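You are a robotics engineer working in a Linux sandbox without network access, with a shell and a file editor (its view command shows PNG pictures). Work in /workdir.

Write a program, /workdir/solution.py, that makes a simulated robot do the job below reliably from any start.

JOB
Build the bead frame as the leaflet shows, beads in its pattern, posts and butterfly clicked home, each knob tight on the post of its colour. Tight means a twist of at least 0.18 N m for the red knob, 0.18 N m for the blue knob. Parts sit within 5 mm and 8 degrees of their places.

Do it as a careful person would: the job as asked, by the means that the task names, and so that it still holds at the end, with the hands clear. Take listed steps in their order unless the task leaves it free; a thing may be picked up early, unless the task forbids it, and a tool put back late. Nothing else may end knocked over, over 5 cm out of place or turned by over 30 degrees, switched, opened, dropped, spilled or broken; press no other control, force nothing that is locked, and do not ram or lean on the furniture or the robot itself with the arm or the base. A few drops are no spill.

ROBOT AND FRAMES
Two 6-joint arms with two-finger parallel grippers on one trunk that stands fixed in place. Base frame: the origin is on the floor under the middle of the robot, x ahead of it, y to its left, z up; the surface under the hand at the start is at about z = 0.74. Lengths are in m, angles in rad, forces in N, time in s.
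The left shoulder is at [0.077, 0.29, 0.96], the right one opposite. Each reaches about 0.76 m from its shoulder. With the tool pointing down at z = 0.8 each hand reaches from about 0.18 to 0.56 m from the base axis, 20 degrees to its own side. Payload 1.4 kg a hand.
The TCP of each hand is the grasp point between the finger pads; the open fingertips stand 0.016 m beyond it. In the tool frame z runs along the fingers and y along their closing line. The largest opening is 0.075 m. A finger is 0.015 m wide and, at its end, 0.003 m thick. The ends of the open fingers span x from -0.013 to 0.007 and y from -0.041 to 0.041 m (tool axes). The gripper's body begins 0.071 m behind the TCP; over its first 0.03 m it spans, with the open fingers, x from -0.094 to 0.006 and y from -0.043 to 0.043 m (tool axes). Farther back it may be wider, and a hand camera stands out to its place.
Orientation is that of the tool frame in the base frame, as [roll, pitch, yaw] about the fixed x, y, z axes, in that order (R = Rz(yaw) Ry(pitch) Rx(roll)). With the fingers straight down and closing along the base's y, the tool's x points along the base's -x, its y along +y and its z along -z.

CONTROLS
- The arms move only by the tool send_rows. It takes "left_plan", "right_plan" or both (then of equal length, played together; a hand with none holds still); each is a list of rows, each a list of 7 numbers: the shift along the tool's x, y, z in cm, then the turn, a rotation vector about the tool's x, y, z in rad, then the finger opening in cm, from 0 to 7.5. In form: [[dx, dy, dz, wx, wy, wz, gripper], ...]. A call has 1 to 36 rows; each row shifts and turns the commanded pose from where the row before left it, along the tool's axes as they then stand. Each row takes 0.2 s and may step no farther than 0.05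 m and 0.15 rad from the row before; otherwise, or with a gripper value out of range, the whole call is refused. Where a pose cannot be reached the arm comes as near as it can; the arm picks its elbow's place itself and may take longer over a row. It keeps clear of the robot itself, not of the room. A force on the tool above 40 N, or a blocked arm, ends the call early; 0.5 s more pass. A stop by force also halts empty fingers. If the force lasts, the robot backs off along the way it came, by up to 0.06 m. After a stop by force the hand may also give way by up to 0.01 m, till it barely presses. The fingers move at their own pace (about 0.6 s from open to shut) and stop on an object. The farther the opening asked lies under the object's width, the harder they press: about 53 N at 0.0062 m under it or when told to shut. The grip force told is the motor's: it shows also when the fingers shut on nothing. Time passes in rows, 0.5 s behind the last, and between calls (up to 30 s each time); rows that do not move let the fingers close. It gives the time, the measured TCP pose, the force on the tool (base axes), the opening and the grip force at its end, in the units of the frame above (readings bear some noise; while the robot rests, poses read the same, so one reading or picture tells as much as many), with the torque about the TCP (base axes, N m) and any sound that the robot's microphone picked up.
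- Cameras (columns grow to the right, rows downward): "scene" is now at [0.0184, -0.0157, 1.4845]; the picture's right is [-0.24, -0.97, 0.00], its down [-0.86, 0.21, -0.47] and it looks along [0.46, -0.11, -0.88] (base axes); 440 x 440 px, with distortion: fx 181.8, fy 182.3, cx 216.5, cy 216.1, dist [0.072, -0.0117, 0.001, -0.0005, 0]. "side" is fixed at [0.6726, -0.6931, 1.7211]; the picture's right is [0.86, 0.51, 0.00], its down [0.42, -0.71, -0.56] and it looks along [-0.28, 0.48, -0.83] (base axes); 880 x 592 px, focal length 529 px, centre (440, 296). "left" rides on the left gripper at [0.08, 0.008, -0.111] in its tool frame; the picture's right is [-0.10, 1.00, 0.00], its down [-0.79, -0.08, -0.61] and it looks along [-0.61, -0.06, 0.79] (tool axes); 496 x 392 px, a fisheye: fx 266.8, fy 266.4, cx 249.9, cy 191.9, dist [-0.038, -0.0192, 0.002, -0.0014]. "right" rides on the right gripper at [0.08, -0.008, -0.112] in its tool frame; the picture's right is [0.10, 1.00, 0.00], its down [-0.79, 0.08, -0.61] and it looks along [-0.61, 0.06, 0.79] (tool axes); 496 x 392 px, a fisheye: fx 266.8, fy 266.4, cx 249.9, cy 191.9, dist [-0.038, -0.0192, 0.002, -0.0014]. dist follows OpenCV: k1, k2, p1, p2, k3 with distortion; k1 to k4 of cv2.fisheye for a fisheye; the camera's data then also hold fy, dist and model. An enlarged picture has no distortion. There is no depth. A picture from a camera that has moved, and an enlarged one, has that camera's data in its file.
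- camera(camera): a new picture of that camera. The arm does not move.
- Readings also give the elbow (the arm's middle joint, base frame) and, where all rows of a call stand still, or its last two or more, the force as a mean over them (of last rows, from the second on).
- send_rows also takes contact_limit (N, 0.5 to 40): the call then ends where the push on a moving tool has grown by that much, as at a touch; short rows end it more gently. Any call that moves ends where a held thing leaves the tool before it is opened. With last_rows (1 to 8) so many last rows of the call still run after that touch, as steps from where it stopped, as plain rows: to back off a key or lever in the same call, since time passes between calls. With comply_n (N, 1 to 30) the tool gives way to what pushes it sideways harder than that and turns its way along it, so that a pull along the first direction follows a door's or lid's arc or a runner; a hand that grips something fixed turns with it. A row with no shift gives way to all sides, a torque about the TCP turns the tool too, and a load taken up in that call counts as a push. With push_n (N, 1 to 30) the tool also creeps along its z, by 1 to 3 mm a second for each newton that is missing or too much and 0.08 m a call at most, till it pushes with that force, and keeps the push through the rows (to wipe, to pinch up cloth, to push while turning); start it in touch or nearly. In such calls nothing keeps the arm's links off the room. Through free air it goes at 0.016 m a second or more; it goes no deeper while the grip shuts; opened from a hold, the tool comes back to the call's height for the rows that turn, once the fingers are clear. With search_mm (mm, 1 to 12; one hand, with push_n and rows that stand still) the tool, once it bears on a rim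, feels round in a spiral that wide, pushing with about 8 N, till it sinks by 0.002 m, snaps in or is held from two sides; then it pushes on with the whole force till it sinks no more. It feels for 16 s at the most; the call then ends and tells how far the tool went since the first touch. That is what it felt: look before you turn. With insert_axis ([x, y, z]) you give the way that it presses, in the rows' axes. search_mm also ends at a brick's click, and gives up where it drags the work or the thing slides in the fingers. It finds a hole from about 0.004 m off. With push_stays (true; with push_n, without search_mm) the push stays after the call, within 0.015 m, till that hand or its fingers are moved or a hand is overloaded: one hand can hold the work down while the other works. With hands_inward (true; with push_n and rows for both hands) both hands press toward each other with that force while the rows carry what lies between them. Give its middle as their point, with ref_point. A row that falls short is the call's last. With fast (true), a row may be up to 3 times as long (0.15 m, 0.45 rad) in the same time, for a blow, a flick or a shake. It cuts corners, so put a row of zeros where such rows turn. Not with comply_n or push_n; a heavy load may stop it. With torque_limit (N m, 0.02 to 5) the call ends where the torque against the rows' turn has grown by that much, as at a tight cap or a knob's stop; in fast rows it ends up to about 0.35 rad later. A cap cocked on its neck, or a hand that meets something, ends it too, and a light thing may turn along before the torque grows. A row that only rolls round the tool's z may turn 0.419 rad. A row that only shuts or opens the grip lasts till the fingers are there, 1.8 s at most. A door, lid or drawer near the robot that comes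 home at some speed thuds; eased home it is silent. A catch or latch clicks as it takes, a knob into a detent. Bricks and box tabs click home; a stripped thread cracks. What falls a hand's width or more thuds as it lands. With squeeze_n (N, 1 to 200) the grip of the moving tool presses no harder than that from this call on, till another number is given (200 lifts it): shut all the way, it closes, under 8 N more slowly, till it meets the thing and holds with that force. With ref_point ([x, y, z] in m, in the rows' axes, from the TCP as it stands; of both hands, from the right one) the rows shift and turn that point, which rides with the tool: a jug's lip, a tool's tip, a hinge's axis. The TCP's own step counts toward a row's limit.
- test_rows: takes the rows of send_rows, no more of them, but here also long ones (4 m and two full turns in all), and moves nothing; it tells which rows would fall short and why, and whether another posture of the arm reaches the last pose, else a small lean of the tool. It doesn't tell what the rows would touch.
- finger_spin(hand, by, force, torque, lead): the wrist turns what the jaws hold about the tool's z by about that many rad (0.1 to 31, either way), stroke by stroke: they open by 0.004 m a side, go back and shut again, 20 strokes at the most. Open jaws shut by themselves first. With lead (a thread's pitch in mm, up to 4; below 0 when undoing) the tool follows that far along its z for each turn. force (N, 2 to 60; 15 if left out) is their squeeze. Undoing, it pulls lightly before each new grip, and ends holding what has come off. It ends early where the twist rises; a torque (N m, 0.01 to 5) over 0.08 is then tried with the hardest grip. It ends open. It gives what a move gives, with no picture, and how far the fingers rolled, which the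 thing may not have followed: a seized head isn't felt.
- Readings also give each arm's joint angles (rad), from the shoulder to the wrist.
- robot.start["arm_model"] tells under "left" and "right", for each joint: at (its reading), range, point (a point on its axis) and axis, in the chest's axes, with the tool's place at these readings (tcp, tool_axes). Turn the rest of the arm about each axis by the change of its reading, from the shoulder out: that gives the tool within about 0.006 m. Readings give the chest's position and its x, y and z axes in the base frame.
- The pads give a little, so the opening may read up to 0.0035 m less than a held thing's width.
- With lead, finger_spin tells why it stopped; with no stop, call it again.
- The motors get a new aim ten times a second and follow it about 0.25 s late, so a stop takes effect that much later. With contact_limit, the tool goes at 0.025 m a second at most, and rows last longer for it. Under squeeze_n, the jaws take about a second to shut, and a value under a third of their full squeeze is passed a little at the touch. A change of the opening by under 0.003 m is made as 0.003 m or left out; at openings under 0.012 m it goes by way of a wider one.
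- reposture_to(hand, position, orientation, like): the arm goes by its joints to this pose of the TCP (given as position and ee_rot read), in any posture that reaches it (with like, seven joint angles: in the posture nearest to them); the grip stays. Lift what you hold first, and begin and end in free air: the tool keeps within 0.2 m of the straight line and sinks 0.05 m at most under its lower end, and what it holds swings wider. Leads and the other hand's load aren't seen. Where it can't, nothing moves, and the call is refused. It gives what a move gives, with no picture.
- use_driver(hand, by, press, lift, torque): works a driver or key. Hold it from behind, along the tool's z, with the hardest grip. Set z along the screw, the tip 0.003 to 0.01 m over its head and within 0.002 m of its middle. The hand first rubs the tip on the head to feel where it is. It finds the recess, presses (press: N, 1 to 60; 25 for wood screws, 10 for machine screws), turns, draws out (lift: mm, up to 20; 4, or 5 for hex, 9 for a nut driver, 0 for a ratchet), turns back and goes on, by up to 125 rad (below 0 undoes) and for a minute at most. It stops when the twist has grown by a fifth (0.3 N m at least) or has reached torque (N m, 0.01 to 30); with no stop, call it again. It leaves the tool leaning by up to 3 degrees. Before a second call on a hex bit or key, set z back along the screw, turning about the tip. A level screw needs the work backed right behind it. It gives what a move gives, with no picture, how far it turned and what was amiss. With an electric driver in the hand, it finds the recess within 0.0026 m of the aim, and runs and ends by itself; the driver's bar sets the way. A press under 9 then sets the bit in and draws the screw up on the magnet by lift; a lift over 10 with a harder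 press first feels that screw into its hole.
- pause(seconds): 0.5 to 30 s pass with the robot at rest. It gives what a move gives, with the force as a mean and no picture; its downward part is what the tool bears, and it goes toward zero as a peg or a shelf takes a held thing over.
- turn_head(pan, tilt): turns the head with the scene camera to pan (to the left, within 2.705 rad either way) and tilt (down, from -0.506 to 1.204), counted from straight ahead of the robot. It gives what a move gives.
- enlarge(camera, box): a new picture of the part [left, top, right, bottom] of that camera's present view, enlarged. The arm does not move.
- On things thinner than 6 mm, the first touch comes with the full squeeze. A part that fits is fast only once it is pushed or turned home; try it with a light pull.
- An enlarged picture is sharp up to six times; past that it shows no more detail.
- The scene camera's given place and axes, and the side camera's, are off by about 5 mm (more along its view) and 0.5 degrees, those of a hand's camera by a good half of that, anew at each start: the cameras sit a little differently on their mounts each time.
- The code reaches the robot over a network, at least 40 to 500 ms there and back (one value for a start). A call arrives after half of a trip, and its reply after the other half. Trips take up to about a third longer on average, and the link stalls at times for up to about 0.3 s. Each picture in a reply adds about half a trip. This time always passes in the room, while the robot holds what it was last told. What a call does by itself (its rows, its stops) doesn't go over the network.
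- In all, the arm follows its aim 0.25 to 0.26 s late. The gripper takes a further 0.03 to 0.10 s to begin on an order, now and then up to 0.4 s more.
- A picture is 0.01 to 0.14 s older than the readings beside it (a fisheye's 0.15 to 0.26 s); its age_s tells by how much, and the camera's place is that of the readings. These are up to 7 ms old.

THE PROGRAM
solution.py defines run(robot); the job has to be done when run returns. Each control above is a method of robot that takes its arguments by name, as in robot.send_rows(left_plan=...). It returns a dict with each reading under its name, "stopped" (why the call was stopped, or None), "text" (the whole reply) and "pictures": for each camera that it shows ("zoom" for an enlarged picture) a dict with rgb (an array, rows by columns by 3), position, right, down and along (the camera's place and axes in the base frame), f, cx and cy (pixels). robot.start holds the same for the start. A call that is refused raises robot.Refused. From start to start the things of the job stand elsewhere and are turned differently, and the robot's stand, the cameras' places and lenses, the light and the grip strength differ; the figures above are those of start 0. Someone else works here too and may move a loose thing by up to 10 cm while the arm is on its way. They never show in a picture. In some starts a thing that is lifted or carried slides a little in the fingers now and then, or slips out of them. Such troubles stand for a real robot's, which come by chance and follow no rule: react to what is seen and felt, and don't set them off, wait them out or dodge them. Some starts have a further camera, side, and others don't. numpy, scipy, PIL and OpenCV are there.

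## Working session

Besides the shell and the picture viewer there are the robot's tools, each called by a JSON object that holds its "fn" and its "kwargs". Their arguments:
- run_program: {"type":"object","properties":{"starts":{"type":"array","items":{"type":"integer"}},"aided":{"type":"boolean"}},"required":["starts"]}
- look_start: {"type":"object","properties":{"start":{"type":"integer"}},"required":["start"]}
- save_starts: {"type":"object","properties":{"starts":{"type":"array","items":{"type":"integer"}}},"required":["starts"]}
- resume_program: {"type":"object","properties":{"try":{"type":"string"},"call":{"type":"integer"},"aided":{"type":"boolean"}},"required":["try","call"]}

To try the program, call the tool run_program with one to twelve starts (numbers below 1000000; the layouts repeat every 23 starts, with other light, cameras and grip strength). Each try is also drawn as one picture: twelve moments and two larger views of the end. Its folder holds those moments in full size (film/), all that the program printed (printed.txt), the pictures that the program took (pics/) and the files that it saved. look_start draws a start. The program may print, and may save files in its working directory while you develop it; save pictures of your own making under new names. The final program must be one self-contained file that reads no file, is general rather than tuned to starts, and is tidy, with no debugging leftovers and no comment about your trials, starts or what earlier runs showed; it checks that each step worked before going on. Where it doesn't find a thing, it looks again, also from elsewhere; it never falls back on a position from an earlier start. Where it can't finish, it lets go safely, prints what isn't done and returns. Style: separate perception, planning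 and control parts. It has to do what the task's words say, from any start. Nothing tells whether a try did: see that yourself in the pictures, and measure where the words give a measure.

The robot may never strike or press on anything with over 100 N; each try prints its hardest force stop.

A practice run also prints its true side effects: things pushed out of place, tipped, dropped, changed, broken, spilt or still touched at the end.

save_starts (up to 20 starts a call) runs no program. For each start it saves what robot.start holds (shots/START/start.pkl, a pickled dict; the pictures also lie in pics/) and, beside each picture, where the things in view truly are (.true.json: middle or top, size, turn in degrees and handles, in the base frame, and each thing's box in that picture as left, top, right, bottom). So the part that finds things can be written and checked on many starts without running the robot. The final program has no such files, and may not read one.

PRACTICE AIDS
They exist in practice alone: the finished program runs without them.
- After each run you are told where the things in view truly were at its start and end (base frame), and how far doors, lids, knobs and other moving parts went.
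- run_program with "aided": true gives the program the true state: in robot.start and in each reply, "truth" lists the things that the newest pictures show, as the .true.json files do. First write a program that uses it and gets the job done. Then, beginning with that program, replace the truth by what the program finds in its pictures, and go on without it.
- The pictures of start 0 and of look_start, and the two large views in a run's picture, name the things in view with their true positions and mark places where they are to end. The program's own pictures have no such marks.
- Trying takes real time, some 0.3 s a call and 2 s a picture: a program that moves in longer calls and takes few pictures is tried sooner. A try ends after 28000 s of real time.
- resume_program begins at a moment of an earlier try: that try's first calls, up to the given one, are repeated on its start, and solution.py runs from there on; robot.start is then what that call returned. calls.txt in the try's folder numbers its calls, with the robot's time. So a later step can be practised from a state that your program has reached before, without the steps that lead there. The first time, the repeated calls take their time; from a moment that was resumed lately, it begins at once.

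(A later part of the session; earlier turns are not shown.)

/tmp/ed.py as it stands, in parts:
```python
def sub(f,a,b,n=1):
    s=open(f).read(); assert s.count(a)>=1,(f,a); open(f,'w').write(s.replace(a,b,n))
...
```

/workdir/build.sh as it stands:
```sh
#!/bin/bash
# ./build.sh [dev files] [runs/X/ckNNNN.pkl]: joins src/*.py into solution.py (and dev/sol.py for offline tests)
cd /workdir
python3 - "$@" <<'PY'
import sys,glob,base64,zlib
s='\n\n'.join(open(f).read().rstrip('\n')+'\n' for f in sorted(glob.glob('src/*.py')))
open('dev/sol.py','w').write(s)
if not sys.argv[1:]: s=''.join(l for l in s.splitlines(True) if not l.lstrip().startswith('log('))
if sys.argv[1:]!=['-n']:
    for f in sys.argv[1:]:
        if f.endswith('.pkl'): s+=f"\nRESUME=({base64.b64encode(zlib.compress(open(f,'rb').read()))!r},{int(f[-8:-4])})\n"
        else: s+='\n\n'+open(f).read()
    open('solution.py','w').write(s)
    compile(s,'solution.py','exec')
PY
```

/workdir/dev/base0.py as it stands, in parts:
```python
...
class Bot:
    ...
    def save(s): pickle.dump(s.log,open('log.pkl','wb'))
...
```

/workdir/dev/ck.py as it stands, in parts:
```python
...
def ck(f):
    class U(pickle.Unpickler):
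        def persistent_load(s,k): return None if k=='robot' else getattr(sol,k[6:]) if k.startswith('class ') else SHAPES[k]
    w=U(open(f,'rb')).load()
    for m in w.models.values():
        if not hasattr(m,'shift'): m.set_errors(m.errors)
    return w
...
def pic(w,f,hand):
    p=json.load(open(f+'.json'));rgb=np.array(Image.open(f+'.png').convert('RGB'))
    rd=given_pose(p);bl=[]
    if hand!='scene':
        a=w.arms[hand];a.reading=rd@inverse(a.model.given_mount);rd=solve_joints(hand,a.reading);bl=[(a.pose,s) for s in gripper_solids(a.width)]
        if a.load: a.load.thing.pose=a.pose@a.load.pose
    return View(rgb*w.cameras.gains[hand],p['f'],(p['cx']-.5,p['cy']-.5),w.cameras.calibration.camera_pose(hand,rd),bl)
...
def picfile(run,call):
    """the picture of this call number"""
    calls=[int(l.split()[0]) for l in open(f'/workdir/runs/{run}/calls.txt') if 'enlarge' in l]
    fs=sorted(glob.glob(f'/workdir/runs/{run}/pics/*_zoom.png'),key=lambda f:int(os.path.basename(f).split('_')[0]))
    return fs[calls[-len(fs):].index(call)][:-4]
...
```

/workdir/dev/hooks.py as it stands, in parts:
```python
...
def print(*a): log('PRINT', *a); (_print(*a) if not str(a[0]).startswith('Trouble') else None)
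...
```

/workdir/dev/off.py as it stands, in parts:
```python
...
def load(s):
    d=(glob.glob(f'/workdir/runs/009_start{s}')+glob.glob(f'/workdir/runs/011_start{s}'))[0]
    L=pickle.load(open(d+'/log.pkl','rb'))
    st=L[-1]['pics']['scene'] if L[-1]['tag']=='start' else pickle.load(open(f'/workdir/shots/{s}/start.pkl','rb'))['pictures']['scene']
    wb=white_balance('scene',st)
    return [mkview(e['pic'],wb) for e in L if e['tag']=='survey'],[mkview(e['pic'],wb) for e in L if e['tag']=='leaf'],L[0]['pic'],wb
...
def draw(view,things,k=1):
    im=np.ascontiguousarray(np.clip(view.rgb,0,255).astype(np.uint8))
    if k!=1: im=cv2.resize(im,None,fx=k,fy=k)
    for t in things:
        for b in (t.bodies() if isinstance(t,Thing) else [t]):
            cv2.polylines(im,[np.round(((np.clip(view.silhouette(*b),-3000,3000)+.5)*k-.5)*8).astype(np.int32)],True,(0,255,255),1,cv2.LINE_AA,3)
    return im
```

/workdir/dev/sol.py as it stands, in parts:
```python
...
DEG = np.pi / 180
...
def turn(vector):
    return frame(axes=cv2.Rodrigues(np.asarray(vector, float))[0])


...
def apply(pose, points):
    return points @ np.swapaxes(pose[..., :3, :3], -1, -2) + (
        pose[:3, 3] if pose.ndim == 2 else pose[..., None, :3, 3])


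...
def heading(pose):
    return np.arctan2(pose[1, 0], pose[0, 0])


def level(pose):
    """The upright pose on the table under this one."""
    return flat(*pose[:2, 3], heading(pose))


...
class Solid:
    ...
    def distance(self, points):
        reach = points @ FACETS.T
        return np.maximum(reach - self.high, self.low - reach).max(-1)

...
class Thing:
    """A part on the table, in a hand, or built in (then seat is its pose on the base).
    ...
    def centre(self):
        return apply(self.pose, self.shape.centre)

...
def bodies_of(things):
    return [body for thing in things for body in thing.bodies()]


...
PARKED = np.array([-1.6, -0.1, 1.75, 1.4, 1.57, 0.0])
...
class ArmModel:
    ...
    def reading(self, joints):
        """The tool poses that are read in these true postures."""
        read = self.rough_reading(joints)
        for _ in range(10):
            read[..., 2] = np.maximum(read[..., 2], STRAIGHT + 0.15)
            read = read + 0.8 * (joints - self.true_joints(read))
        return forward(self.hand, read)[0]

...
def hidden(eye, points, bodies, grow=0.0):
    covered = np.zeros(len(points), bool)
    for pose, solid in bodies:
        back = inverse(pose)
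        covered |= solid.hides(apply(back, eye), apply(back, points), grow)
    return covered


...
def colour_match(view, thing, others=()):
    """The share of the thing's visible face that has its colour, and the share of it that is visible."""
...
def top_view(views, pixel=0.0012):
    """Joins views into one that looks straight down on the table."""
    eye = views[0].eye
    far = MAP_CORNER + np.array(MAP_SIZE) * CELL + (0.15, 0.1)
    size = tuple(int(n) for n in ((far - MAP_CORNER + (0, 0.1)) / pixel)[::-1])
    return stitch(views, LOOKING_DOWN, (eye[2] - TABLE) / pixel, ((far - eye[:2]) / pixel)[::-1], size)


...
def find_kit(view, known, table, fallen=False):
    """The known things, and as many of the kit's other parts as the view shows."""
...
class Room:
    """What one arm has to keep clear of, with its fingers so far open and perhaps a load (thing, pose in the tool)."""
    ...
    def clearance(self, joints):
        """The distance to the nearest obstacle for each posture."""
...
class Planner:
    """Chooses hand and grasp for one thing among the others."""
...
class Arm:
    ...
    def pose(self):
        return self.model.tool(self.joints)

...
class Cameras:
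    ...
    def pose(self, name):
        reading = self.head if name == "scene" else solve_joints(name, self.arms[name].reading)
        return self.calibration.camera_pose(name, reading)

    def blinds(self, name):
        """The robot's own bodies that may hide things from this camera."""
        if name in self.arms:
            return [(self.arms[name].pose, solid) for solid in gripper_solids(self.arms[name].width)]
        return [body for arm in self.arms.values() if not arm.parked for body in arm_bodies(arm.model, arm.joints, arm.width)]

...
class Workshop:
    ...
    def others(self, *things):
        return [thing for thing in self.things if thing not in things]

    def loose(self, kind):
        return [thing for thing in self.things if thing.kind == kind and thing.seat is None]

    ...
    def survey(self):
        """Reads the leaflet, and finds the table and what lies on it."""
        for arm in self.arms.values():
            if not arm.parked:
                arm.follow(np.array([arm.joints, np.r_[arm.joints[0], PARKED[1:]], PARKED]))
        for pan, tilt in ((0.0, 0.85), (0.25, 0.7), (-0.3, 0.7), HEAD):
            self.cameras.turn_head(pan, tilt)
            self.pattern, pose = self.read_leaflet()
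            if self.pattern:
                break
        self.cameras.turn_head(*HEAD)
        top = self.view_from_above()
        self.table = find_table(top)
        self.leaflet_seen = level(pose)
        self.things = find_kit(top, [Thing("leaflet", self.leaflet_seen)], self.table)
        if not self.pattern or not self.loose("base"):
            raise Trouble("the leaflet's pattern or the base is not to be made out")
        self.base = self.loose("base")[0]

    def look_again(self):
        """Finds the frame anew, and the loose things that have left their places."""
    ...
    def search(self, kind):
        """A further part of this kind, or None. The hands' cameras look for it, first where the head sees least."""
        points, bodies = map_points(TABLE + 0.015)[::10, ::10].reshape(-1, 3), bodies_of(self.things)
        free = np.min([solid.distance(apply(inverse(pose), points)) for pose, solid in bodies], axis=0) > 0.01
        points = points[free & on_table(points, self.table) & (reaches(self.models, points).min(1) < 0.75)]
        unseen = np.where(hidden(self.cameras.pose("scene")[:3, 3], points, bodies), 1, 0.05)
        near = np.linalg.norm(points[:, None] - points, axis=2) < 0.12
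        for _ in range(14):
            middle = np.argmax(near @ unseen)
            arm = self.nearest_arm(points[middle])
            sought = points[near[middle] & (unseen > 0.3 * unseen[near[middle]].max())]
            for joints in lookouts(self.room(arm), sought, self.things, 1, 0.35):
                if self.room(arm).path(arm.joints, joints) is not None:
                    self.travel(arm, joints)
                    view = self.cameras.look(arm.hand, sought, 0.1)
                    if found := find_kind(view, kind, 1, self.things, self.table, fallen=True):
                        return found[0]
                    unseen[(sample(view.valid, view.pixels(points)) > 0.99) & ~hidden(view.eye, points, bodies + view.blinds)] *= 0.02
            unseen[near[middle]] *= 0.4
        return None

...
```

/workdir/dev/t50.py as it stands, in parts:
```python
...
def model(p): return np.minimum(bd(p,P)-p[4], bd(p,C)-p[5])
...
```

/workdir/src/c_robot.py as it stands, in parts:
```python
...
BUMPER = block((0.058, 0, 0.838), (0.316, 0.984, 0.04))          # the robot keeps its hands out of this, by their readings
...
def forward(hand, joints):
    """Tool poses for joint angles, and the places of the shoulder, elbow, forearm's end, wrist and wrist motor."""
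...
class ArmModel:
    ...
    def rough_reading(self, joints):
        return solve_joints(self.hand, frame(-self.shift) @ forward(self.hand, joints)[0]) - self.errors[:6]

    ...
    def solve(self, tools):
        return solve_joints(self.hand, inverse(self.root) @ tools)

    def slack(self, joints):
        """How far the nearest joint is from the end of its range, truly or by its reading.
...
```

View /workdir/runs/043_start146/t0722_top.jpg

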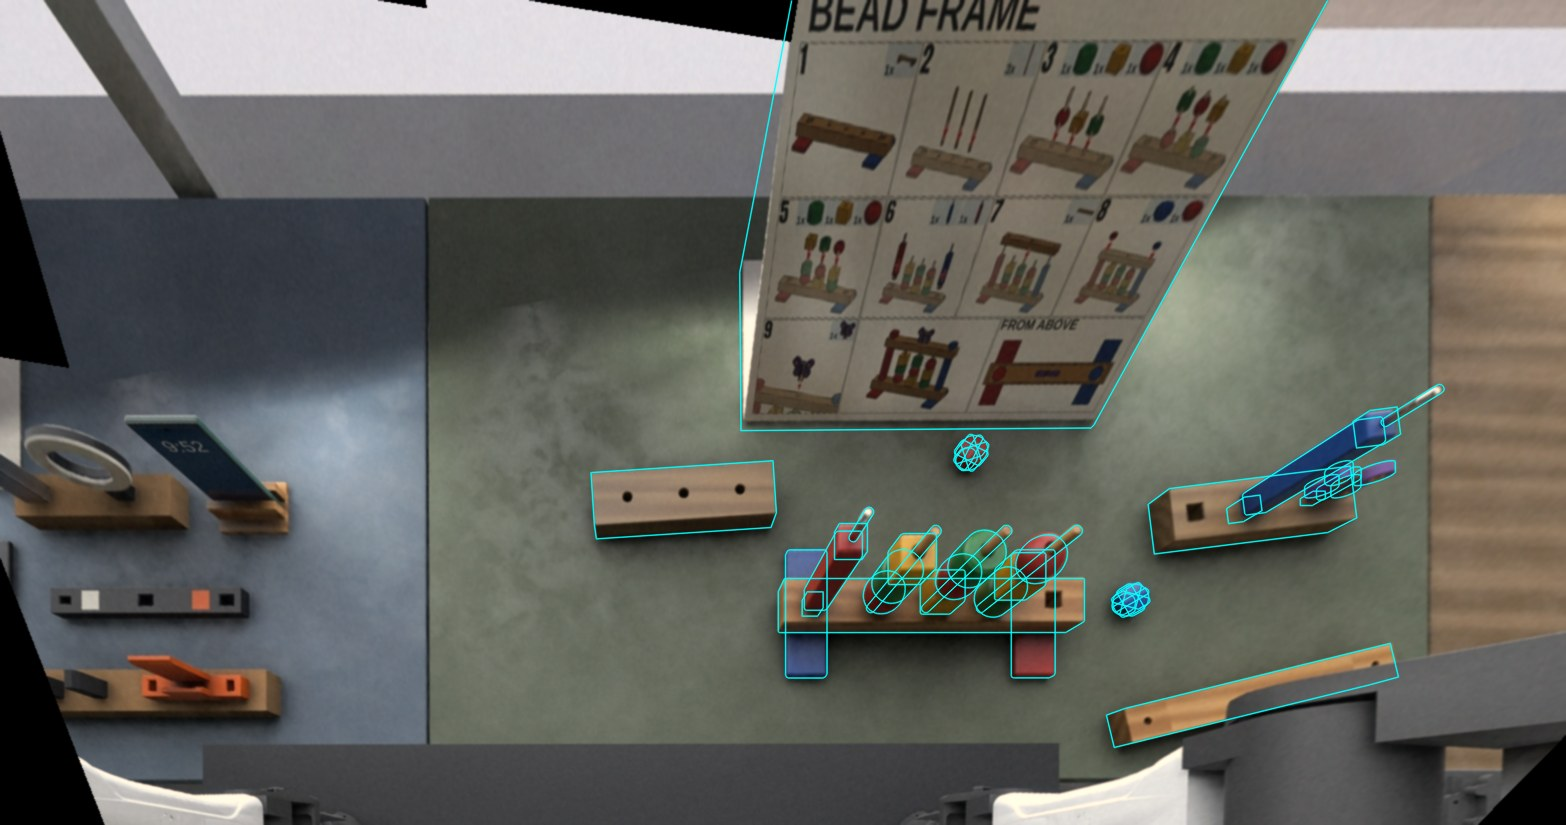

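```bash
cd /workdir && ls shots | head -30; python3 -c "
import json,glob
for s in (8,31,77,146):
    for f in glob.glob(f'shots/{s}/pics/*scene*.true.json')[:1]:
        T=json.load(open(f)); T=T if isinstance(T,list) else T.get('things',T)
        for t in T:
            if 'base' in t['name']: print(s,t)
"
```

```text
0
1
10
11
12
13
14
15
16
17
18
19
2
20
21
22
3
4
5
6
7
8
9
8 {'name': 'frame base', 'centre': [0.299, -0.36, 0.762], 'size': [0.34, 0.15, 0.044], 'yaw': 93.0, 'tilt': 0, 'foot_top_z': [0.74, 0.784], 'box': [220, 188, 300, 243]}
```

```bash
cd /workdir && sed -n 1,190p src/e_survey.py
```

```text
# ======================================================================================
# Perception: finding the table, the leaflet and the parts in a view from above.
# ======================================================================================

CELL = 0.003
MAP_CORNER, MAP_SIZE = np.array([0.09, -1.02]), (280, 560)        # columns run along x, rows along y
LOOKING_DOWN = np.c_[-Y, -X, -Z]


def top_view(views, pixel=0.0012):
    """Joins views into one that looks straight down on the table."""
    eye = views[0].eye
    far = MAP_CORNER + np.array(MAP_SIZE) * CELL + (0.15, 0.1)
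    size = tuple(int(n) for n in ((far - MAP_CORNER + (0, 0.1)) / pixel)[::-1])
    return stitch(views, LOOKING_DOWN, (eye[2] - TABLE) / pixel, ((far - eye[:2]) / pixel)[::-1], size)


def map_points(height):
    x, y = np.meshgrid(*(corner + CELL * np.arange(n) for corner, n in zip(MAP_CORNER, MAP_SIZE)))
    return np.stack([x, y, np.full(x.shape, height)], -1)


def level_map(view, image, height):
    """The image, laid out on the level plane at this height."""
    return sample(image, view.pixels(map_points(height)))


def find_table(view):
    """The lowest and highest x and y of the table top, from its long straight edges. Its far edge is out of reach."""
    xs, ys = (corner + CELL * np.arange(n) for corner, n in zip(MAP_CORNER, MAP_SIZE))
    shade, seen = np.log(level_map(view, view.rgb, TABLE) + 8), level_map(view, view.valid, TABLE) > 0.99
    by_y, by_x = (np.linalg.norm(np.gradient(shade, axis=axis), axis=2) * seen for axis in (0, 1))
    sides = np.percentile(by_y[:, (xs > 0.27) & (xs < 0.8)], 40, axis=1)
    right, left = ys[np.argmax(sides * (ys < -0.35))], ys[np.argmax(sides * (ys > 0.1))]
    front = np.median(by_x[np.abs(ys + 0.1) < 0.4], axis=0)
    return np.array([(xs[np.argmax(front * (xs > 0.15) * (xs < 0.35))], right), (xs[-1], left)])


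def on_table(points, table):
    return ((points[..., :2] > table[0]) & (points[..., :2] < table[1])).all(-1)


def rating(view, thing, others, fit):
    """From about 0 to 1: how well the thing at its pose explains the view."""
    colour, visible = colour_match(view, thing, others)
    return fit.support * min(1.0, colour / 0.8) * min(1.0, 0.5 + 1.5 * visible, fit.seen / 12) + 0.15 * (
        hole_match(view, thing, others) - bool(thing.shape.holes)) / 2


def lying_doubt(pose, shape, place, yaw):
    return spread(pose, (place, place, 0.002), (0.01, 0.01, yaw), pivot=apply(pose, shape.centre))


def grounded(pose, guess, shape, eye):
    """A fitted pose, slid along the line of sight to the height of the guess, and with the guess's tilt."""
    centre, height = apply(pose, shape.centre), apply(guess, shape.centre)[2]
    axes = turn(Z * difference(pose, guess)[5])[:3, :3] @ guess[:3, :3]
    return frame(eye + (centre - eye) * (height - eye[2]) / (centre[2] - eye[2]), axes) @ frame(-shape.centre)


def guesses_on_table(view, kind, rests, known, table):
    """Poses on the table at which the kind's colour fills its footprint and ends around it."""
    shape, guesses = SHAPES[kind], []
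    colour = shape.solids[0].colour
    covered = np.max([view.tint(other) for other in TINTS if other != colour], axis=0)
    evidence = np.maximum(view.tint(colour), 0.3 * covered)
    for body in bodies_of(known) + view.blinds:
        paint(view.size, view.silhouette(*body), 0.0 if body[1].colour in (colour, None) else 0.3, evidence)
    places = map_points(TABLE)[..., :2]
    for rest in rests:
        corners = apply(rest, np.vstack([solid.corners for solid in shape.solids if solid.colour == colour]))
        low, high = corners[:, 2].min(), corners[:, 2].max()
        filled = np.min([level_map(view, evidence, TABLE + low + (high - low) * t) for t in (0.2, 0.5, 0.8)], axis=0)
        filled = filled * on_table(places, table)
        half = int(np.linalg.norm(corners[:, :2], axis=1).max() / CELL) + 5
        oblong = np.ptp(corners[:, 0]) > 1.5 * np.ptp(corners[:, 1])
        yaws = np.linspace(0, np.pi, min(2 * half, 60), endpoint=False) if oblong else np.zeros(1)
        merits = []
        for yaw in yaws:
            footprint = cv2.convexHull((apply(turn(Z * yaw), corners)[:, :2] / CELL + half).astype(np.float32))
            inside = paint(np.full(2, 2 * half + 1), footprint[:, 0], 1)
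            rim = cv2.dilate(inside, np.ones((7, 7))) - cv2.dilate(inside, np.ones((3, 3)))
            merits.append(cv2.filter2D(filled, -1, inside / inside.sum() - rim / rim.sum(), borderType=cv2.BORDER_CONSTANT))
        merit = np.max(merits, axis=0) * on_table(places, table)
        for _ in range(KIT[kind] + 3):
            row, column = np.unravel_index(np.argmax(merit), merit.shape)
            if merit[row, column] < 0.25:
                break
            yaw = yaws[np.argmax([layer[row, column] for layer in merits])]
            if oblong:
                turns = (0, np.pi) if len(shape.twins) < 48 else (0,)
            elif rest[2, 2] ** 2 > 0.5:
                turns = np.arange(3 if shape.order < 24 else 1) * 120 * DEG / shape.order
            else:
                turns = np.arange(0, 180 if len(shape.twins) > shape.order else 360, 30) * DEG
            guesses += [flat(*places[row, column], yaw + extra) @ rest for extra in turns]
            cv2.circle(merit, (int(column), int(row)), max(8, half // 3), 0, -1)
            footprint = (apply(guesses[-1] @ inverse(rest), corners)[:, :2] - MAP_CORNER) / CELL
            paint(MAP_SIZE, cv2.convexHull(footprint.astype(np.float32))[:, 0], 0, merit)
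    return guesses


def guesses_in_stands(view, kind, known):
    """Upright poses along the middle of the stands at which the kind's colour shows."""
    guesses = []
    for stand in (thing for thing in known if thing.kind == "stand"):
        poses = [stand.pose @ shift(x, 0, STAND_TOP - STAND_DEPTH[kind]) for x in np.arange(-0.09, 0.091, 0.005)]
        merits = np.array([colour_match(view, Thing(kind, pose))[0] for pose in poses])
        for _ in range(KIT[kind]):
            best = np.argmax(np.convolve(merits, (0.3, 1, 0.3), "same"))
            if merits[best] > 0.4:
                guesses.append(poses[best])
            merits[max(0, best - 6):best + 7] = 0
    return guesses


def overlaps(thing, others, depth=0.007):
    points = apply(thing.pose, thing.shape.skin)
    return any(solid.distance(apply(inverse(pose), points)).min() < -depth for pose, solid in bodies_of(others))


def find_kind(view, kind, count, known, table, fallen=False, least=0.5):
    """Up to count things of this kind in the view, other than the known ones; with fallen, in any rest."""
    shape, others, rated = SHAPES[kind], bodies_of(known), []
    rests = [rest for rest in shape.rests if fallen or lean(rest) == 0 and kind not in STAND_DEPTH]
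    apart = [thing for thing in known if kind != "stand" or thing.kind not in STAND_DEPTH]
    guesses = [(pose, apart, 0.05 * (lean(pose) == 0)) for pose in guesses_on_table(view, kind, rests, known, table)]
    if kind in STAND_DEPTH:
        apart = [thing for thing in known if thing.kind != "stand"]
        guesses += [(pose, apart, 0.05 if kind == "rod" else 0.2) for pose in guesses_in_stands(view, kind, known)]
    for pose, apart, likelihood in guesses:
        fit = fit_outline([view], shape.solids, pose, lying_doubt(pose, shape, 0.005, 0.3), others, view.reach(pose))
        thing = Thing(kind, fit.pose)
        if fit.support > 0.3 and on_table(thing.centre, table) and not overlaps(thing, apart):
            thing.merit = rating(view, thing, others, fit) + likelihood
            thing.pose = grounded(fit.pose, pose, shape, view.eye)
            thing.sure = not fallen
            rated.append(thing)
    found = []
    for thing in sorted(rated, key=lambda thing: -thing.merit):
        if thing.merit > least and len(found) < count and not overlaps(thing, found) and all(
                np.linalg.norm(thing.centre - other.centre) > 0.012 for other in found):
            found.append(thing)
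    return found


def still_there(view, thing, others):
    """Whether the view does not speak against a known thing; it is measured anew if it shows well."""
    shape, others = thing.shape, bodies_of(others)
    fit = fit_outline([view], shape.solids, thing.pose, lying_doubt(thing.pose, shape, 0.004, 0.1), others, 5.0)
    colour, visible = colour_match(view, thing, others)
    if rating(view, Thing(thing.kind, fit.pose), others, fit) > 0.55 and visible > 0.5:
        thing.pose = grounded(fit.pose, thing.pose, shape, view.eye)
        return True
    return visible < 0.15 or colour > 0.6 and (fit.support > 0.45 or fit.seen < 12)


def find_frame(view, solids, pose, others, table):
    """The pose of the base with the solids built on it, sought first where it was and then farther off; or None."""
    def guesses():
        yield level(pose), 0.004
        for angle in (0, 12, -12, 24, -24, 36, -36):
            yield level(pose) @ turn(Z * angle * DEG), 0.04
        for guess in guesses_on_table(view, "base", SHAPES["base"].rests, others, table):
            yield guess, 0.02

    best = None
    for start, place in guesses():
        fit = locate([view], solids, start, spread(start, (place, place, 0.001), (0.002, 0.002, 0.12)), bodies_of(others))
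        best = fit if best is None or fit.merit > best.merit else best
        if best.merit > 0.75:
            break
    return level(best.pose) if best.merit > 0.5 else None


def find_kit(view, known, table, fallen=False):
    """The known things, and as many of the kit's other parts as the view shows."""
    things = list(known)
    for least in (0.25, 0.5):
        for kind, count in KIT.items():
            things = [thing for thing in things if thing in known or thing.kind != kind or thing.merit > 0.8]
            missing = count - sum(thing.kind == kind for thing in things)
            if missing:
                things += find_kind(view, kind, missing, things, table, fallen, least if kind == "stand" else 0.5)
    return things


# Marks that every leaflet has, in millimetres from its upper left corner: (left, top, right, bottom, darkness).
LEAFLET_MARKS = (
    [(13, 6, 90, 24, 0.55), (100, 6, 196, 24, 0.55), (263, 205, 344, 214, 0.35), (268, 243, 405, 263, 0.55),
```

View /workdir/runs/043_start146/t0072_top.jpg

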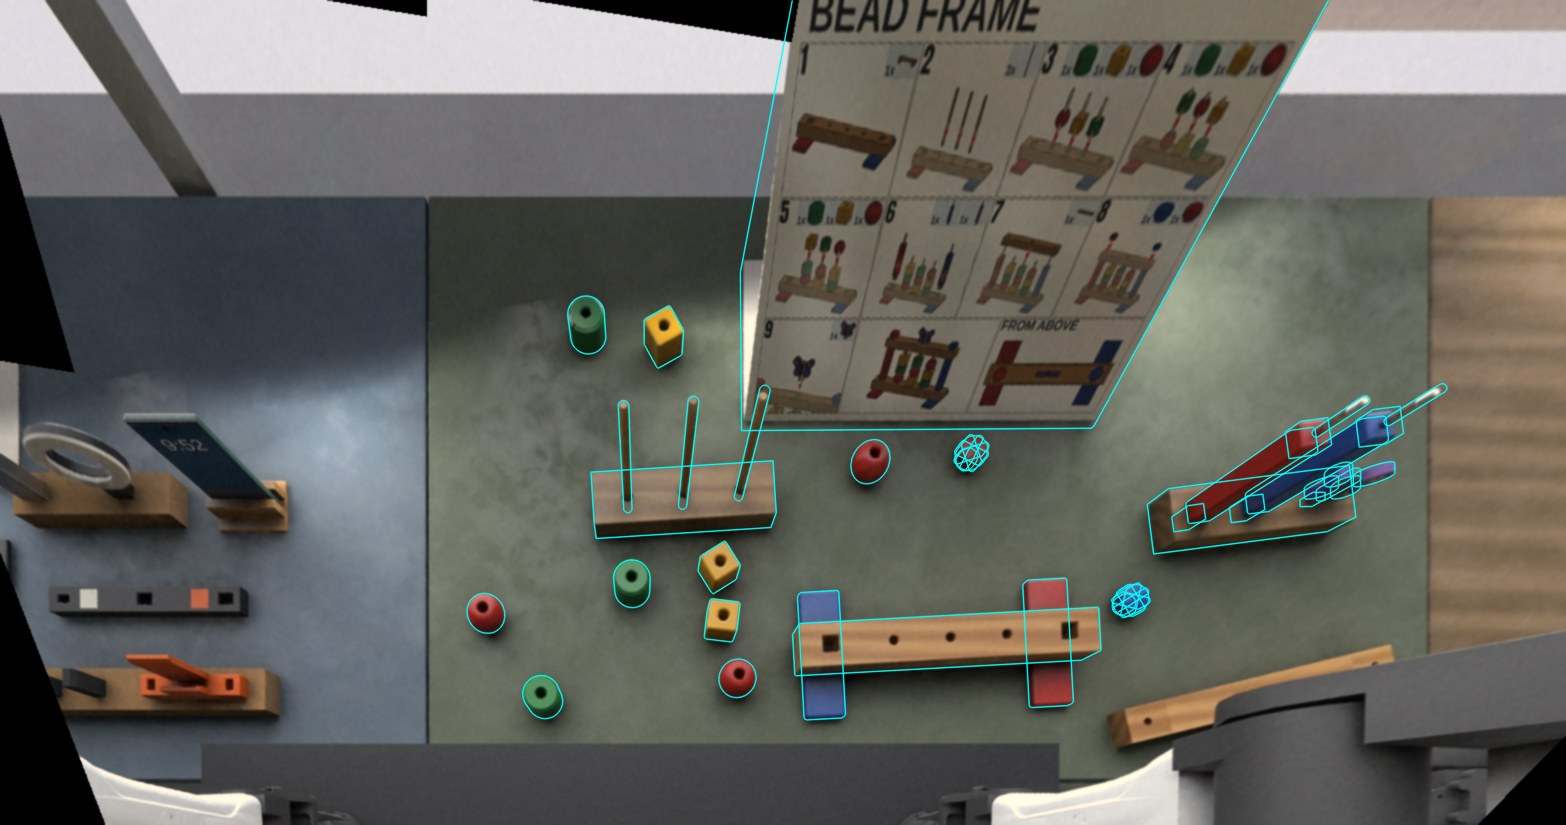

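```bash
cd /workdir && sed -n '/^def colour_match/,/^def hole_match/p' src/d_vision.py; sed -n '/^def hole_match/,/^$/p' src/d_vision.py; sed -n '/def tint/,/return/p' src/d_vision.py; grep -n "^TINTS" -A3 src/d_vision.py; cat dev/ed.py; cat dev/t4.py | head -40; cat /tmp/mock1.txt | tail -n +12
```

```text
def colour_match(view, thing, others=()):
    """The share of the thing's visible face that has its colour, and the share of it that is visible."""
    right = visible = total = 0
    blockers = view.near(list(others) + view.blinds, apply(thing.pose, thing.shape.corners), 2)
    for solid in thing.shape.solids:
        if solid.colour:
            blend = np.random.default_rng(0).dirichlet(np.full(8, 0.6), 300) @ solid.bounds
            points = apply(thing.pose, blend[solid.distance(blend) < -0.001])
            own = [(thing.pose, other) for other in thing.shape.solids if other.colour != solid.colour]
            pixels = view.pixels(points)
            clear = (sample(view.valid, pixels) > 0.99) & ~hidden(view.eye, points, blockers + own, 0.0005)
            size = np.ptp(solid.bounds, axis=0).prod() ** (2 / 3) / len(points)
            right += size * tint(sample(view.rgb, pixels[clear]), solid.colour).sum()
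            visible, total = visible + size * clear.sum(), total + size * len(points)
    return right / max(visible, 1e-9), visible / total


def hole_match(view, thing, others=()):
def hole_match(view, thing, others=()):
    """From -1 to 1: whether the holes that face the camera show dark; 0 if none can be seen."""
    votes = []
    ring = np.linspace(0, 2 * np.pi, 10, endpoint=False)
    for centre, axis, radius in thing.shape.holes:
        u = unit(np.cross(axis, (1, 2, 3)))
        circle = np.outer(np.cos(ring), u) + np.outer(np.sin(ring), np.cross(axis, u))
        inner, outer = (apply(thing.pose, centre + circle * r) for r in (0.45 * radius, 1.3 * radius + 0.003))
        facing = unit(view.eye - inner[0]) @ thing.pose[:3, :3] @ axis
        clear = (sample(view.valid, view.pixels(inner)) > 0.99) & ~hidden(view.eye, inner, list(others) + view.blinds)
        if facing > 0.3 and clear.mean() > 0.5:
            dark, light = (np.median(sample(view.rgb, view.pixels(p[clear])).sum(1)) for p in (inner, outer))
            votes.append(np.clip((0.75 - dark / (light + 1)) / 0.2, -1, 1))
    return np.mean(votes) if votes else 0.0

def tint(rgb, colour):
    """How surely white-balanced pixels have the named colour, from 0 to 1."""
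    hue, width, palest, deepest = TINTS[colour]
    x, y = chroma(rgb)
    off = np.abs((np.degrees(np.arctan2(y, x)) - hue + 180) % 360 - 180)
    depth = np.hypot(x, y)
    inside = np.minimum((width - off) / 6, np.minimum(depth - palest, deepest - depth) / 0.04)
    return np.clip(inside + 0.5, 0, 1)
    def tint(self, colour):
        if colour not in self.tints:
            self.tints[colour] = tint(self.rgb, colour)
        return self.tints[colour]
5:TINTS = {"red": (0, 16, 0.11, 2), "wood": (27, 10, 0.045, 0.33), "yellow": (45, 10.5, 0.16, 2),
6-         "green": (138, 28, 0.075, 2), "blue": (222, 22, 0.08, 2), "purple": (282, 34, 0.06, 2)}
7-LACQUERS = set(TINTS) - {"wood"}
8-GREY_PATCH = {"scene": np.s_[300:, 100:340], "left": np.s_[270:380, 150:350], "right": np.s_[270:380, 150:350]}
def sub(f,a,b,n=1):
    s=open(f).read(); assert s.count(a)>=1,(f,a); open(f,'w').write(s.replace(a,b,n))
def between(f,a,b,new):
    s=open(f).read(); i=s.index(a); j=s.index(b,i) if b else len(s); open(f,'w').write(s[:i]+new+s[j:])
A,B,C,D,E,P,G,H,J=['/workdir/src/'+n+'.py' for n in 'a_geometry b_parts c_robot d_vision e_survey f_planning g_control h_workshop i_job'.split()]
from off import *
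ims=[];stats={}
for s in map(int,sys.argv[1:]):
    sv,lv,full,wb=load(s);t0=time.time()
    top=top_view(sv);table=find_table(top)
    axes=LOOKING_DOWN@turn(X*50*DEG)[:3,:3]
    lf=stitch(lv,axes,1000,(700,350),(1200,650))
    pose,m=find_leaflet(lf);pat,pose=read_pattern(lf,pose)
    known=find_kit(top,[Thing('leaflet',pose)],table);out=''
    for kind,n in KIT.items():
        f=[t for t in known if t.kind==kind]
        out+=f' {kind[:5]}:'+','.join(f'{t.merit*100:.0f}'+('' if lean(t.pose)<.2 else 'L') for t in f)+'?'*(n-len(f))
    print(s,table.ravel().round(2)[[0,1,3]],pose[:2,3].round(2),round(heading(pose)/DEG),round(m,2),pat and ' '.join(''.join(k[0] for k in l) for l in pat),out,round(time.time()-t0))
    if '?' in out or not pat: ims.append(draw(top,known)[150:,100:1350])
    pickle.dump(([(t.kind,t.pose) for t in known],table,pat),open(f'/tmp/scene{s%23}.pkl','wb'))
    for t in known[1:]:
        for sol in t.shape.solids:
            if not sol.colour: continue
            bl=np.random.default_rng(0).dirichlet(np.full(8,.6),300)@sol.bounds;P=apply(t.pose,bl[sol.distance(bl)<-0.002])
            P=P[~hidden(top.eye,P,[b for b in bodies_of(known) if b[1] is not sol or b[0] is not t.pose],0.002)]
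            if len(P)>5:
                x,y=chroma(sample(top.rgb,top.pixels(P)));stats.setdefault((t.kind,sol.colour),[]).append(np.c_[(np.degrees(np.arctan2(y,x))+40)%360-40,np.hypot(x,y)])
for k,v in stats.items():
    v=np.vstack(v);print(k,np.percentile(v[:,0],[2,10,50,90,98]).round(),np.percentile(v[:,1],[2,10,50,90,98]).round(2))
if ims: mont(ims[:6],cols=2,h=450)
11 OK [-12, -2] site(0.34,0.02,-90) moves 7 ['DRAG drum r0.700', 'DRAG red knob r0.724'] 73s
```

```bash
cd /workdir && sed -n '/^def stitch/,/^$/p' src/d_vision.py; sed -n '/^def stitch/,/^def /p' src/d_vision.py | tail -12; sed -n '/^def trunk_bodies/,$p' src/c_robot.py; grep -n "^PARKED\|^WAITING\|^HEAD" src/c_robot.py; cat dev/off.py; cat dev/replay.py | head -30
```

```text
def stitch(views, axes, focal, middle, size):
    """Joins views from one place into a single view with the given axes and lens."""
    joined = View(np.zeros((8, 8, 3)), focal, middle, frame(views[0].eye, axes))
    rgb, best = np.zeros(size[::-1] + (3,), np.float32), np.zeros(size[::-1], np.float32)
    for view in views:
        warp = joined.lens @ axes.T @ view.pose[:3, :3] @ np.linalg.inv(view.lens)
        inset = cv2.distanceTransform(view.valid.astype(np.uint8), cv2.DIST_L1, 3)
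        tile, weight = cv2.warpPerspective(view.rgb, warp, size), cv2.warpPerspective(inset, warp, size)
        shared = (weight > 1) & (best > 1)
        if shared.sum() > 200:
            tile *= np.median(rgb[shared].sum(1) / (tile[shared].sum(1) + 1))
        better = weight > best
        rgb[better], best[better] = tile[better], weight[better]
    return View(rgb, focal, middle, joined.pose, views[0].blinds, best > 1)

        warp = joined.lens @ axes.T @ view.pose[:3, :3] @ np.linalg.inv(view.lens)
        inset = cv2.distanceTransform(view.valid.astype(np.uint8), cv2.DIST_L1, 3)
        tile, weight = cv2.warpPerspective(view.rgb, warp, size), cv2.warpPerspective(inset, warp, size)
        shared = (weight > 1) & (best > 1)
        if shared.sum() > 200:
            tile *= np.median(rgb[shared].sum(1) / (tile[shared].sum(1) + 1))
        better = weight > best
        rgb[better], best[better] = tile[better], weight[better]
    return View(rgb, focal, middle, joined.pose, views[0].blinds, best > 1)


def spread(pose, shifts, turns, axes=np.eye(3), pivot=None):
def trunk_bodies(hand):
    """The platform, the head's pole and this arm's own root."""
    solids = [block((0.03, 0, 0.86), (0.24, 0.85, 0.07)), block((-0.02, 0, 1.2), (0.08, 0.08, 0.7)),
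              block(shoulder(hand), (0.10, 0.10, 0.14))]
    return [(np.eye(4), solid) for solid in solids]
12:PARKED = np.array([-1.6, -0.1, 1.75, 1.4, 1.57, 0.0])
13:WAITING = np.array([-0.35, -0.05, 1.7, 1.2, 1.57, 0.0])
14:HEAD = (-0.15, 1.0)                      # pan and tilt that show the whole table
import os;os.environ['OMP_NUM_THREADS']='1';os.environ['OPENBLAS_NUM_THREADS']='1'
from sol import *
import pickle,time,json,glob,sys
from mont import mont
np.set_printoptions(precision=4,suppress=True,linewidth=200)
def mkview(p,wb): return View(p['rgb']*wb,p['f'],(p['cx']-.5,p['cy']-.5),given_pose(p))
def load(s):
    d=(glob.glob(f'/workdir/runs/009_start{s}')+glob.glob(f'/workdir/runs/011_start{s}'))[0]
    L=pickle.load(open(d+'/log.pkl','rb'))
    st=L[-1]['pics']['scene'] if L[-1]['tag']=='start' else pickle.load(open(f'/workdir/shots/{s}/start.pkl','rb'))['pictures']['scene']
    wb=white_balance('scene',st)
    return [mkview(e['pic'],wb) for e in L if e['tag']=='survey'],[mkview(e['pic'],wb) for e in L if e['tag']=='leaf'],L[0]['pic'],wb
def truth(s):
    th={}
    for f in glob.glob(f'/workdir/shots/{s%23}/pics/*.true.json'):
        for t in json.load(open(f))['things']: th[(t['name'],tuple(t['centre']))]=t
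    return list(th.values())
def draw(view,things,k=1):
    im=np.ascontiguousarray(np.clip(view.rgb,0,255).astype(np.uint8))
    if k!=1: im=cv2.resize(im,None,fx=k,fy=k)
    for t in things:
        for b in (t.bodies() if isinstance(t,Thing) else [t]):
            cv2.polylines(im,[np.round(((np.clip(view.silhouette(*b),-3000,3000)+.5)*k-.5)*8).astype(np.int32)],True,(0,255,255),1,cv2.LINE_AA,3)
    return im
"""replay.py RUNGLOB kinds...: re-runs stored locate() calls with the present code"""
from ck import *
def records(run):
    f=open(f'/workdir/runs/{run}/fits.pkl','rb')
    while True:
        try: yield pickle.load(f)
        except Exception: return
G={}
def views_of(run,r):
    out=[]
    for call,focal,middle,pose,blinds in r['views']:
        f=picfile(run,call);rgb=np.array(Image.open(f+'.png').convert('RGB'))
        name='scene' if rgb.shape[0]==440 else 'left' if json.load(open(f+'.json')).get('camera',None)=='left' else None
        if name is None:
            tool=blinds[0][0];name=min(('left','right'),key=lambda h:np.linalg.norm((inverse(tool)@pose)[1,3]-(.008 if h=='left' else -.008)))
        if (run,name) not in G: G[run,name]=white_balance(name,{'rgb':np.array(Image.open(f'/workdir/runs/{run}/pics/000_{name}.png').convert('RGB'))})
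        out.append(View(rgb*G[run,name],focal,middle,pose,[(p,Solid(*s)) for p,s in blinds]))
    return out
def solids_of(r):
    if r['solids']: return [Solid(*s) for _,s in r['solids']]
    return SHAPES[r['kind']].details
def again(run,r): return locate(views_of(run,r),solids_of(r),r['pose'],r['doubt'],[(p,Solid(*s)) for p,s in r['others']],r['turns'])
if __name__=='__main__':
    for d in sorted(glob.glob(f'/workdir/runs/{sys.argv[1]}*')):
        run=os.path.basename(d)
        for r in records(run):
            if any(k in r['kind'] for k in sys.argv[2:]):
                f=again(run,r);z=lambda p:apply(p,SHAPES[r['kind']].corners)[:,2].min()
                print(run[9:],r['views'][0][0],r['kind'],f"mer {r['merit']:.2f}->{f.merit:.2f} n {f.seen:.0f} z {z(r['fit']):.4f}->{z(f.pose):.4f}",mm(difference(f.pose,r['fit'])))
```

```bash
cd /workdir/dev && cat > e60.py <<'EOF'
from ed import *
sub(G,"for arm in self.arms.values() if not arm.parked for body in arm_bodies","for arm in self.arms.values() for body in arm_bodies")
sub(H,"hidden(self.cameras.pose(\"scene\")[:3, 3], points, bodies), 1, 0.05)","hidden(self.cameras.pose(\"scene\")[:3, 3], points, bodies + self.cameras.blinds(\"scene\")), 1, 0.05)")
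sub(E,'''def guesses_on_table(''','''def right_way_round(view, pose, others):
    """The base's pose, turned end for end if that suits the colours of its feet better."""
    return max((pose, pose @ turn(Z * np.pi)), key=lambda pose: colour_match(view, Thing("base", pose), bodies_of(others))[0])


def guesses_on_table(''')
sub(E,"    return level(best.pose) if best.merit > 0.5 else None","    return right_way_round(view, level(best.pose), others) if best.merit > 0.5 else None")
sub(H,'''        self.base = self.loose("base")[0]
''','''        self.base = self.loose("base")[0]
        self.base.pose = right_way_round(top, self.base.pose, self.others(self.base))
''')
EOF
python e60.py && cd .. && ./build.sh -n && cd dev && cat > t54.py <<'EOF'
from ck import *
run='043_start146'
w=ck(f'/workdir/runs/{run}/'+sorted(f for f in os.listdir(f'/workdir/runs/{run}') if f.startswith('ck'))[0])
for a in w.arms.values(): a.reading=a.model.reading(PARKED.copy())
vs=[]
for c in range(65,73):
    v=pic(w,picfile(run,c),'scene'); v.blinds=w.cameras.blinds('scene'); vs.append(v)
top=top_view(vs)
leaf=w.loose('leaflet')
K=find_kit(top,leaf,w.table)
print([(t.kind,round(float(t.merit),2)) for t in K])
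b=next(t for t in K if t.kind=='base')
print(heading(b.pose)/DEG,[colour_match(top,Thing('base',p),bodies_of([t for t in K if t is not b])) for p in (b.pose,b.pose@turn(Z*np.pi))])
Image.fromarray(draw(top,K+top.blinds)).save('/tmp/m1.png')
EOF
PYTHONPATH=.:$PYTHONPATH python t54.py
```

```text
[('leaflet', 1.0), ('base', 0.86), ('stand', 0.82), ('red post', 1.2), ('blue post', 1.07), ('butterfly', 0.88), ('rod', 1.05), ('rod', 1.05), ('rod', 0.98), ('cube', 1.05), ('cube', 1.0), ('cube', 0.88), ('drum', 1.02), ('drum', 0.9), ('drum', 0.9), ('ball', 1.05), ('ball', 1.05), ('ball', 1.05), ('red knob', 0.9), ('blue knob', 0.86), ('rail', 0.65), ('stand', 1.01)]
93.22088188489299 [(np.float64(0.9958239748349046), np.float64(0.7690937426129003)), (np.float64(0.8230174602100326), np.float64(0.7653083941311447))]
```

View /tmp/m1.png

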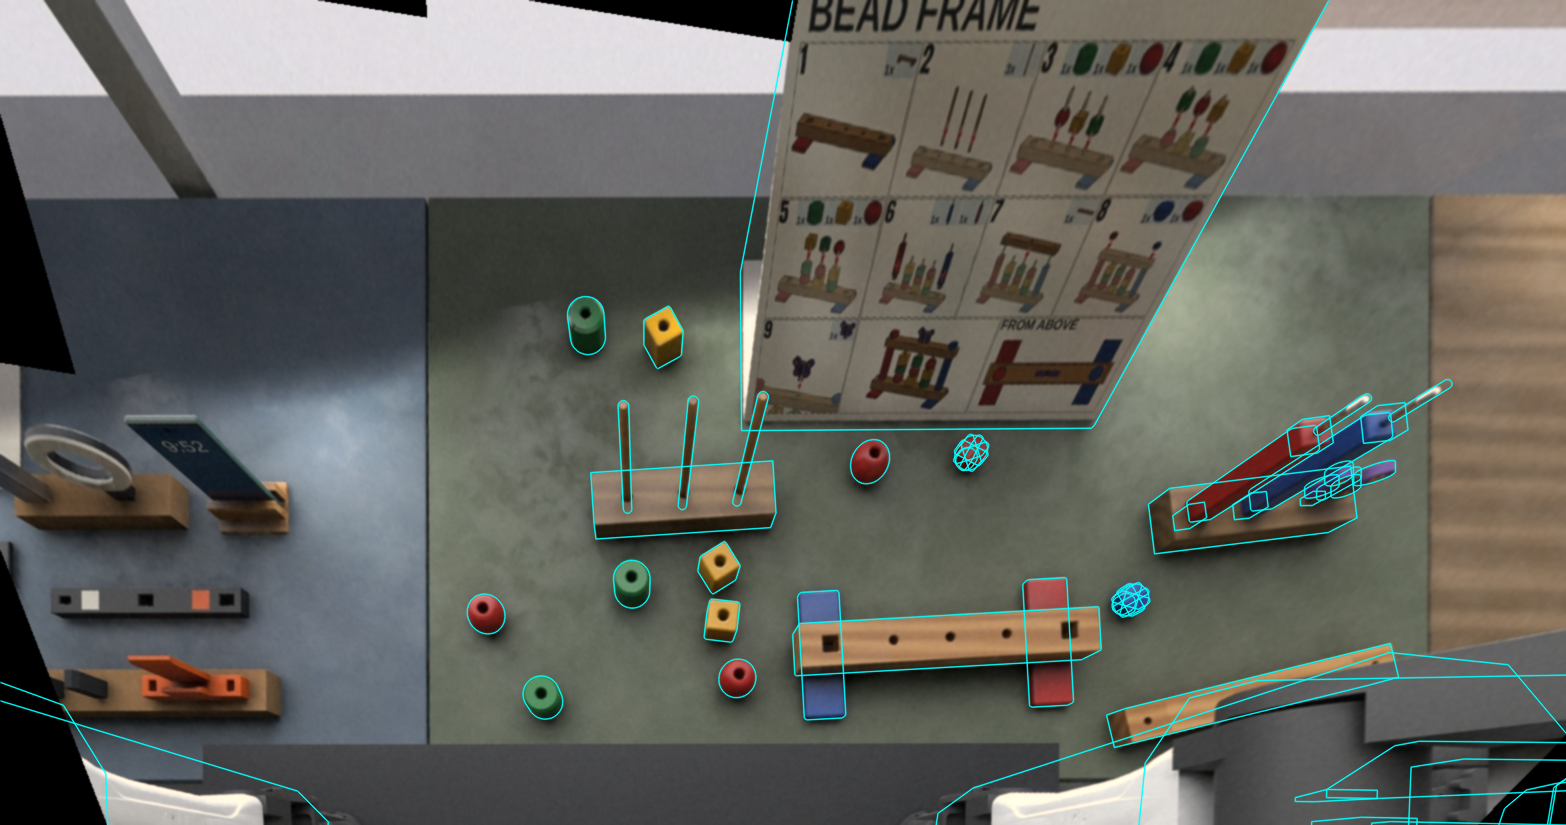

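```bash
cd /workdir/dev; sed -n 1,20p ../src/c_robot.py; cat > t55.py <<'EOF'
from ck import *
run='043_start145'
fs=sorted(f for f in os.listdir(f'/workdir/runs/{run}') if f.startswith('ck'))
w=ck(f'/workdir/runs/{run}/'+fs[-1])
k=w.loose('red knob')[0]; print(k.centre,[ (t.kind,t.centre.round(2)) for t in w.things if np.linalg.norm(t.centre-k.centre)<.2], w.base.pose[:3,3])
m=w.models['right']
for name,others in (('all',w.others(k)),('none',[])):
    P=Planner(w.models,k,others); tools=k.pose@P.grasps; j=m.solve(tools); sl=m.slack(j); ok=np.flatnonzero((sl>0.0)&np.isfinite(P.costs)&(tools[:,2,2]<-.3))
    room=Room(m,others+[k],0.052); cl=room.clearance(j[ok])
    read=forward('right',m.rough_reading(j[ok]))[0]; bd=BUMPER.distance(apply(read,room.hand)).min(1)
    print(name,len(ok))
    for i in np.argsort(-np.minimum(cl,sl[ok]*.03))[:8]: print(tools[ok[i],:3,2].round(2),tools[ok[i],:3,0].round(2),'slack',sl[ok[i]].round(2),'clear',cl[i].round(4),'bumper',bd[i].round(4),j[ok[i]].round(2))
EOF
PYTHONPATH=.:$PYTHONPATH python t55.py
```

```text
# ======================================================================================
# The model of the robot.
# ======================================================================================

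SIDES = {"left": -1, "right": 1}
DOWN = np.diag([-1.0, 1.0, -1.0])
UPPER_ARM, FOREARM, WRIST_DROP = 0.264, np.array([0.245, 0, 0.06]), 0.074
STRAIGHT = np.arctan2(FOREARM[2], FOREARM[0])        # the elbow's angle when the arm is stretched out
WRIST_TO_TCP = np.array([0.044, 0, 0.1663])
JOINT_RANGE = np.array([[-1.7, 1.7], [-0.6, 2.059], [0.30, 2.6], [-1.536, 1.536], [0.035, 3.107], [-2.059, 2.059]])
STIFFNESS = np.array([400, 400, 400, 11, 11, 9])     # of the joints, in N m per radian
PARKED = np.array([-1.6, -0.1, 1.75, 1.4, 1.57, 0.0])
WAITING = np.array([-0.35, -0.05, 1.7, 1.2, 1.57, 0.0])
HEAD = (-0.15, 1.0)                      # pan and tilt that show the whole table
HOME = np.array([0.0, 0.26, 1.64, 1.24, 1.57, 0.0])
WIDEST, FINGERTIP = 0.075, 0.016
CAMERA_PLACE = np.array([0.08, 0, -0.111])
BUMPER = block((0.058, 0, 0.838), (0.316, 0.984, 0.04))          # the robot keeps its hands out of this, by their readings


[ 0.2365 -0.379   0.7505] [('blue post', array([ 0.32, -0.47,  0.86])), ('red knob', array([ 0.24, -0.38,  0.75])), ('base', array([ 0.35, -0.34,  0.76])), ('cube', array([ 0.33, -0.4 ,  0.84])), ('drum', array([ 0.34, -0.4 ,  0.8 ])), ('drum', array([ 0.37, -0.28,  0.84])), ('ball', array([ 0.33, -0.4 ,  0.87])), ('ball', array([ 0.35, -0.34,  0.84])), ('drum', array([ 0.35, -0.34,  0.87])), ('rod', array([ 0.35, -0.34,  0.84])), ('rod', array([ 0.37, -0.28,  0.84])), ('rod', array([ 0.33, -0.4 ,  0.84])), ('cube', array([ 0.35, -0.34,  0.8 ])), ('ball', array([ 0.37, -0.28,  0.8 ]))] [ 0.3516 -0.3418  0.7416]
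all 808
[ 0.01  0.71 -0.71] [0.01 0.71 0.71] slack 0.53 clear -0.0054 bumper -0.0084 [-0.93  0.88  2.04  0.89  1.13  0.5 ]
[ 0.01  0.71 -0.71] [0.01 0.71 0.71] slack 0.51 clear -0.0054 bumper -0.0084 [-0.92  0.88  2.06  0.88  1.12  0.51]
[ 0.01  0.71 -0.71] [0.01 0.71 0.71] slack 0.54 clear -0.006 bumper -0.0075 [-0.93  0.88  2.03  0.91  1.13  0.5 ]
[ 0.01  0.71 -0.71] [0.01 0.71 0.71] slack 0.55 clear -0.0082 bumper -0.0099 [-0.94  0.87  2.03  0.92  1.13  0.49]
[ 0.01  0.77 -0.64] [0.01 0.64 0.77] slack 0.53 clear -0.0104 bumper -0.0036 [-0.95  0.96  1.95  1.    1.1   0.44]
[-0.16  0.62 -0.77] [-0.19  0.74  0.64] slack 0.56 clear -0.0126 bumper -0.0105 [-0.8   0.85  2.01  0.92  1.24  0.42]
[-0.19  0.74 -0.64] [-0.16  0.62  0.77] slack 0.42 clear -0.0127 bumper -0.0012 [-0.83  1.02  1.83  1.11  1.2   0.33]
[ 0.01  0.77 -0.64] [0.01 0.64 0.77] slack 0.55 clear -0.0127 bumper -0.0013 [-0.95  0.96  1.96  0.99  1.1   0.45]
none 808
[-0.41  0.12 -0.91] [-0.87  0.25  0.42] slack 0.51 clear 0.0083 bumper 0.0195 [-0.37  0.69  2.05  0.85  1.61 -0.08]
[-0.37 -0.21 -0.91] [-0.79 -0.44  0.42] slack 0.34 clear 0.0083 bumper 0.0075 [-0.08  0.6   2.21  0.71  1.81 -0.55]
[-0.33  0.09 -0.94] [-0.9   0.26  0.34] slack 0.42 clear 0.0083 bumper 0.0144 [-0.37  0.6   2.14  0.76  1.6  -0.09]
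[-0.25  0.07 -0.97] [-0.93  0.26  0.26] slack 0.33 clear 0.0083 bumper 0.0091 [-0.38  0.52  2.23  0.66  1.6  -0.09]
[-0.3  -0.17 -0.94] [-0.82 -0.46  0.34] slack 0.27 clear 0.0083 bumper 0.0028 [-0.11  0.52  2.28  0.63  1.77 -0.59]
[-0.44 -0.24 -0.87] [-0.76 -0.42  0.5 ] slack 0.41 clear 0.008 bumper 0.0121 [-0.06  0.68  2.14  0.78  1.84 -0.5 ]
[-0.48  0.14 -0.87] [-0.83  0.24  0.5 ] slack 0.59 clear 0.008 bumper 0.0244 [-0.36  0.77  1.96  0.94  1.61 -0.07]
[-0.26  0.   -0.97] [-0.97  0.02  0.26] slack 0.31 clear 0.0079 bumper 0.0223 [-0.29  0.51  2.25  0.64  1.64 -0.27]
```

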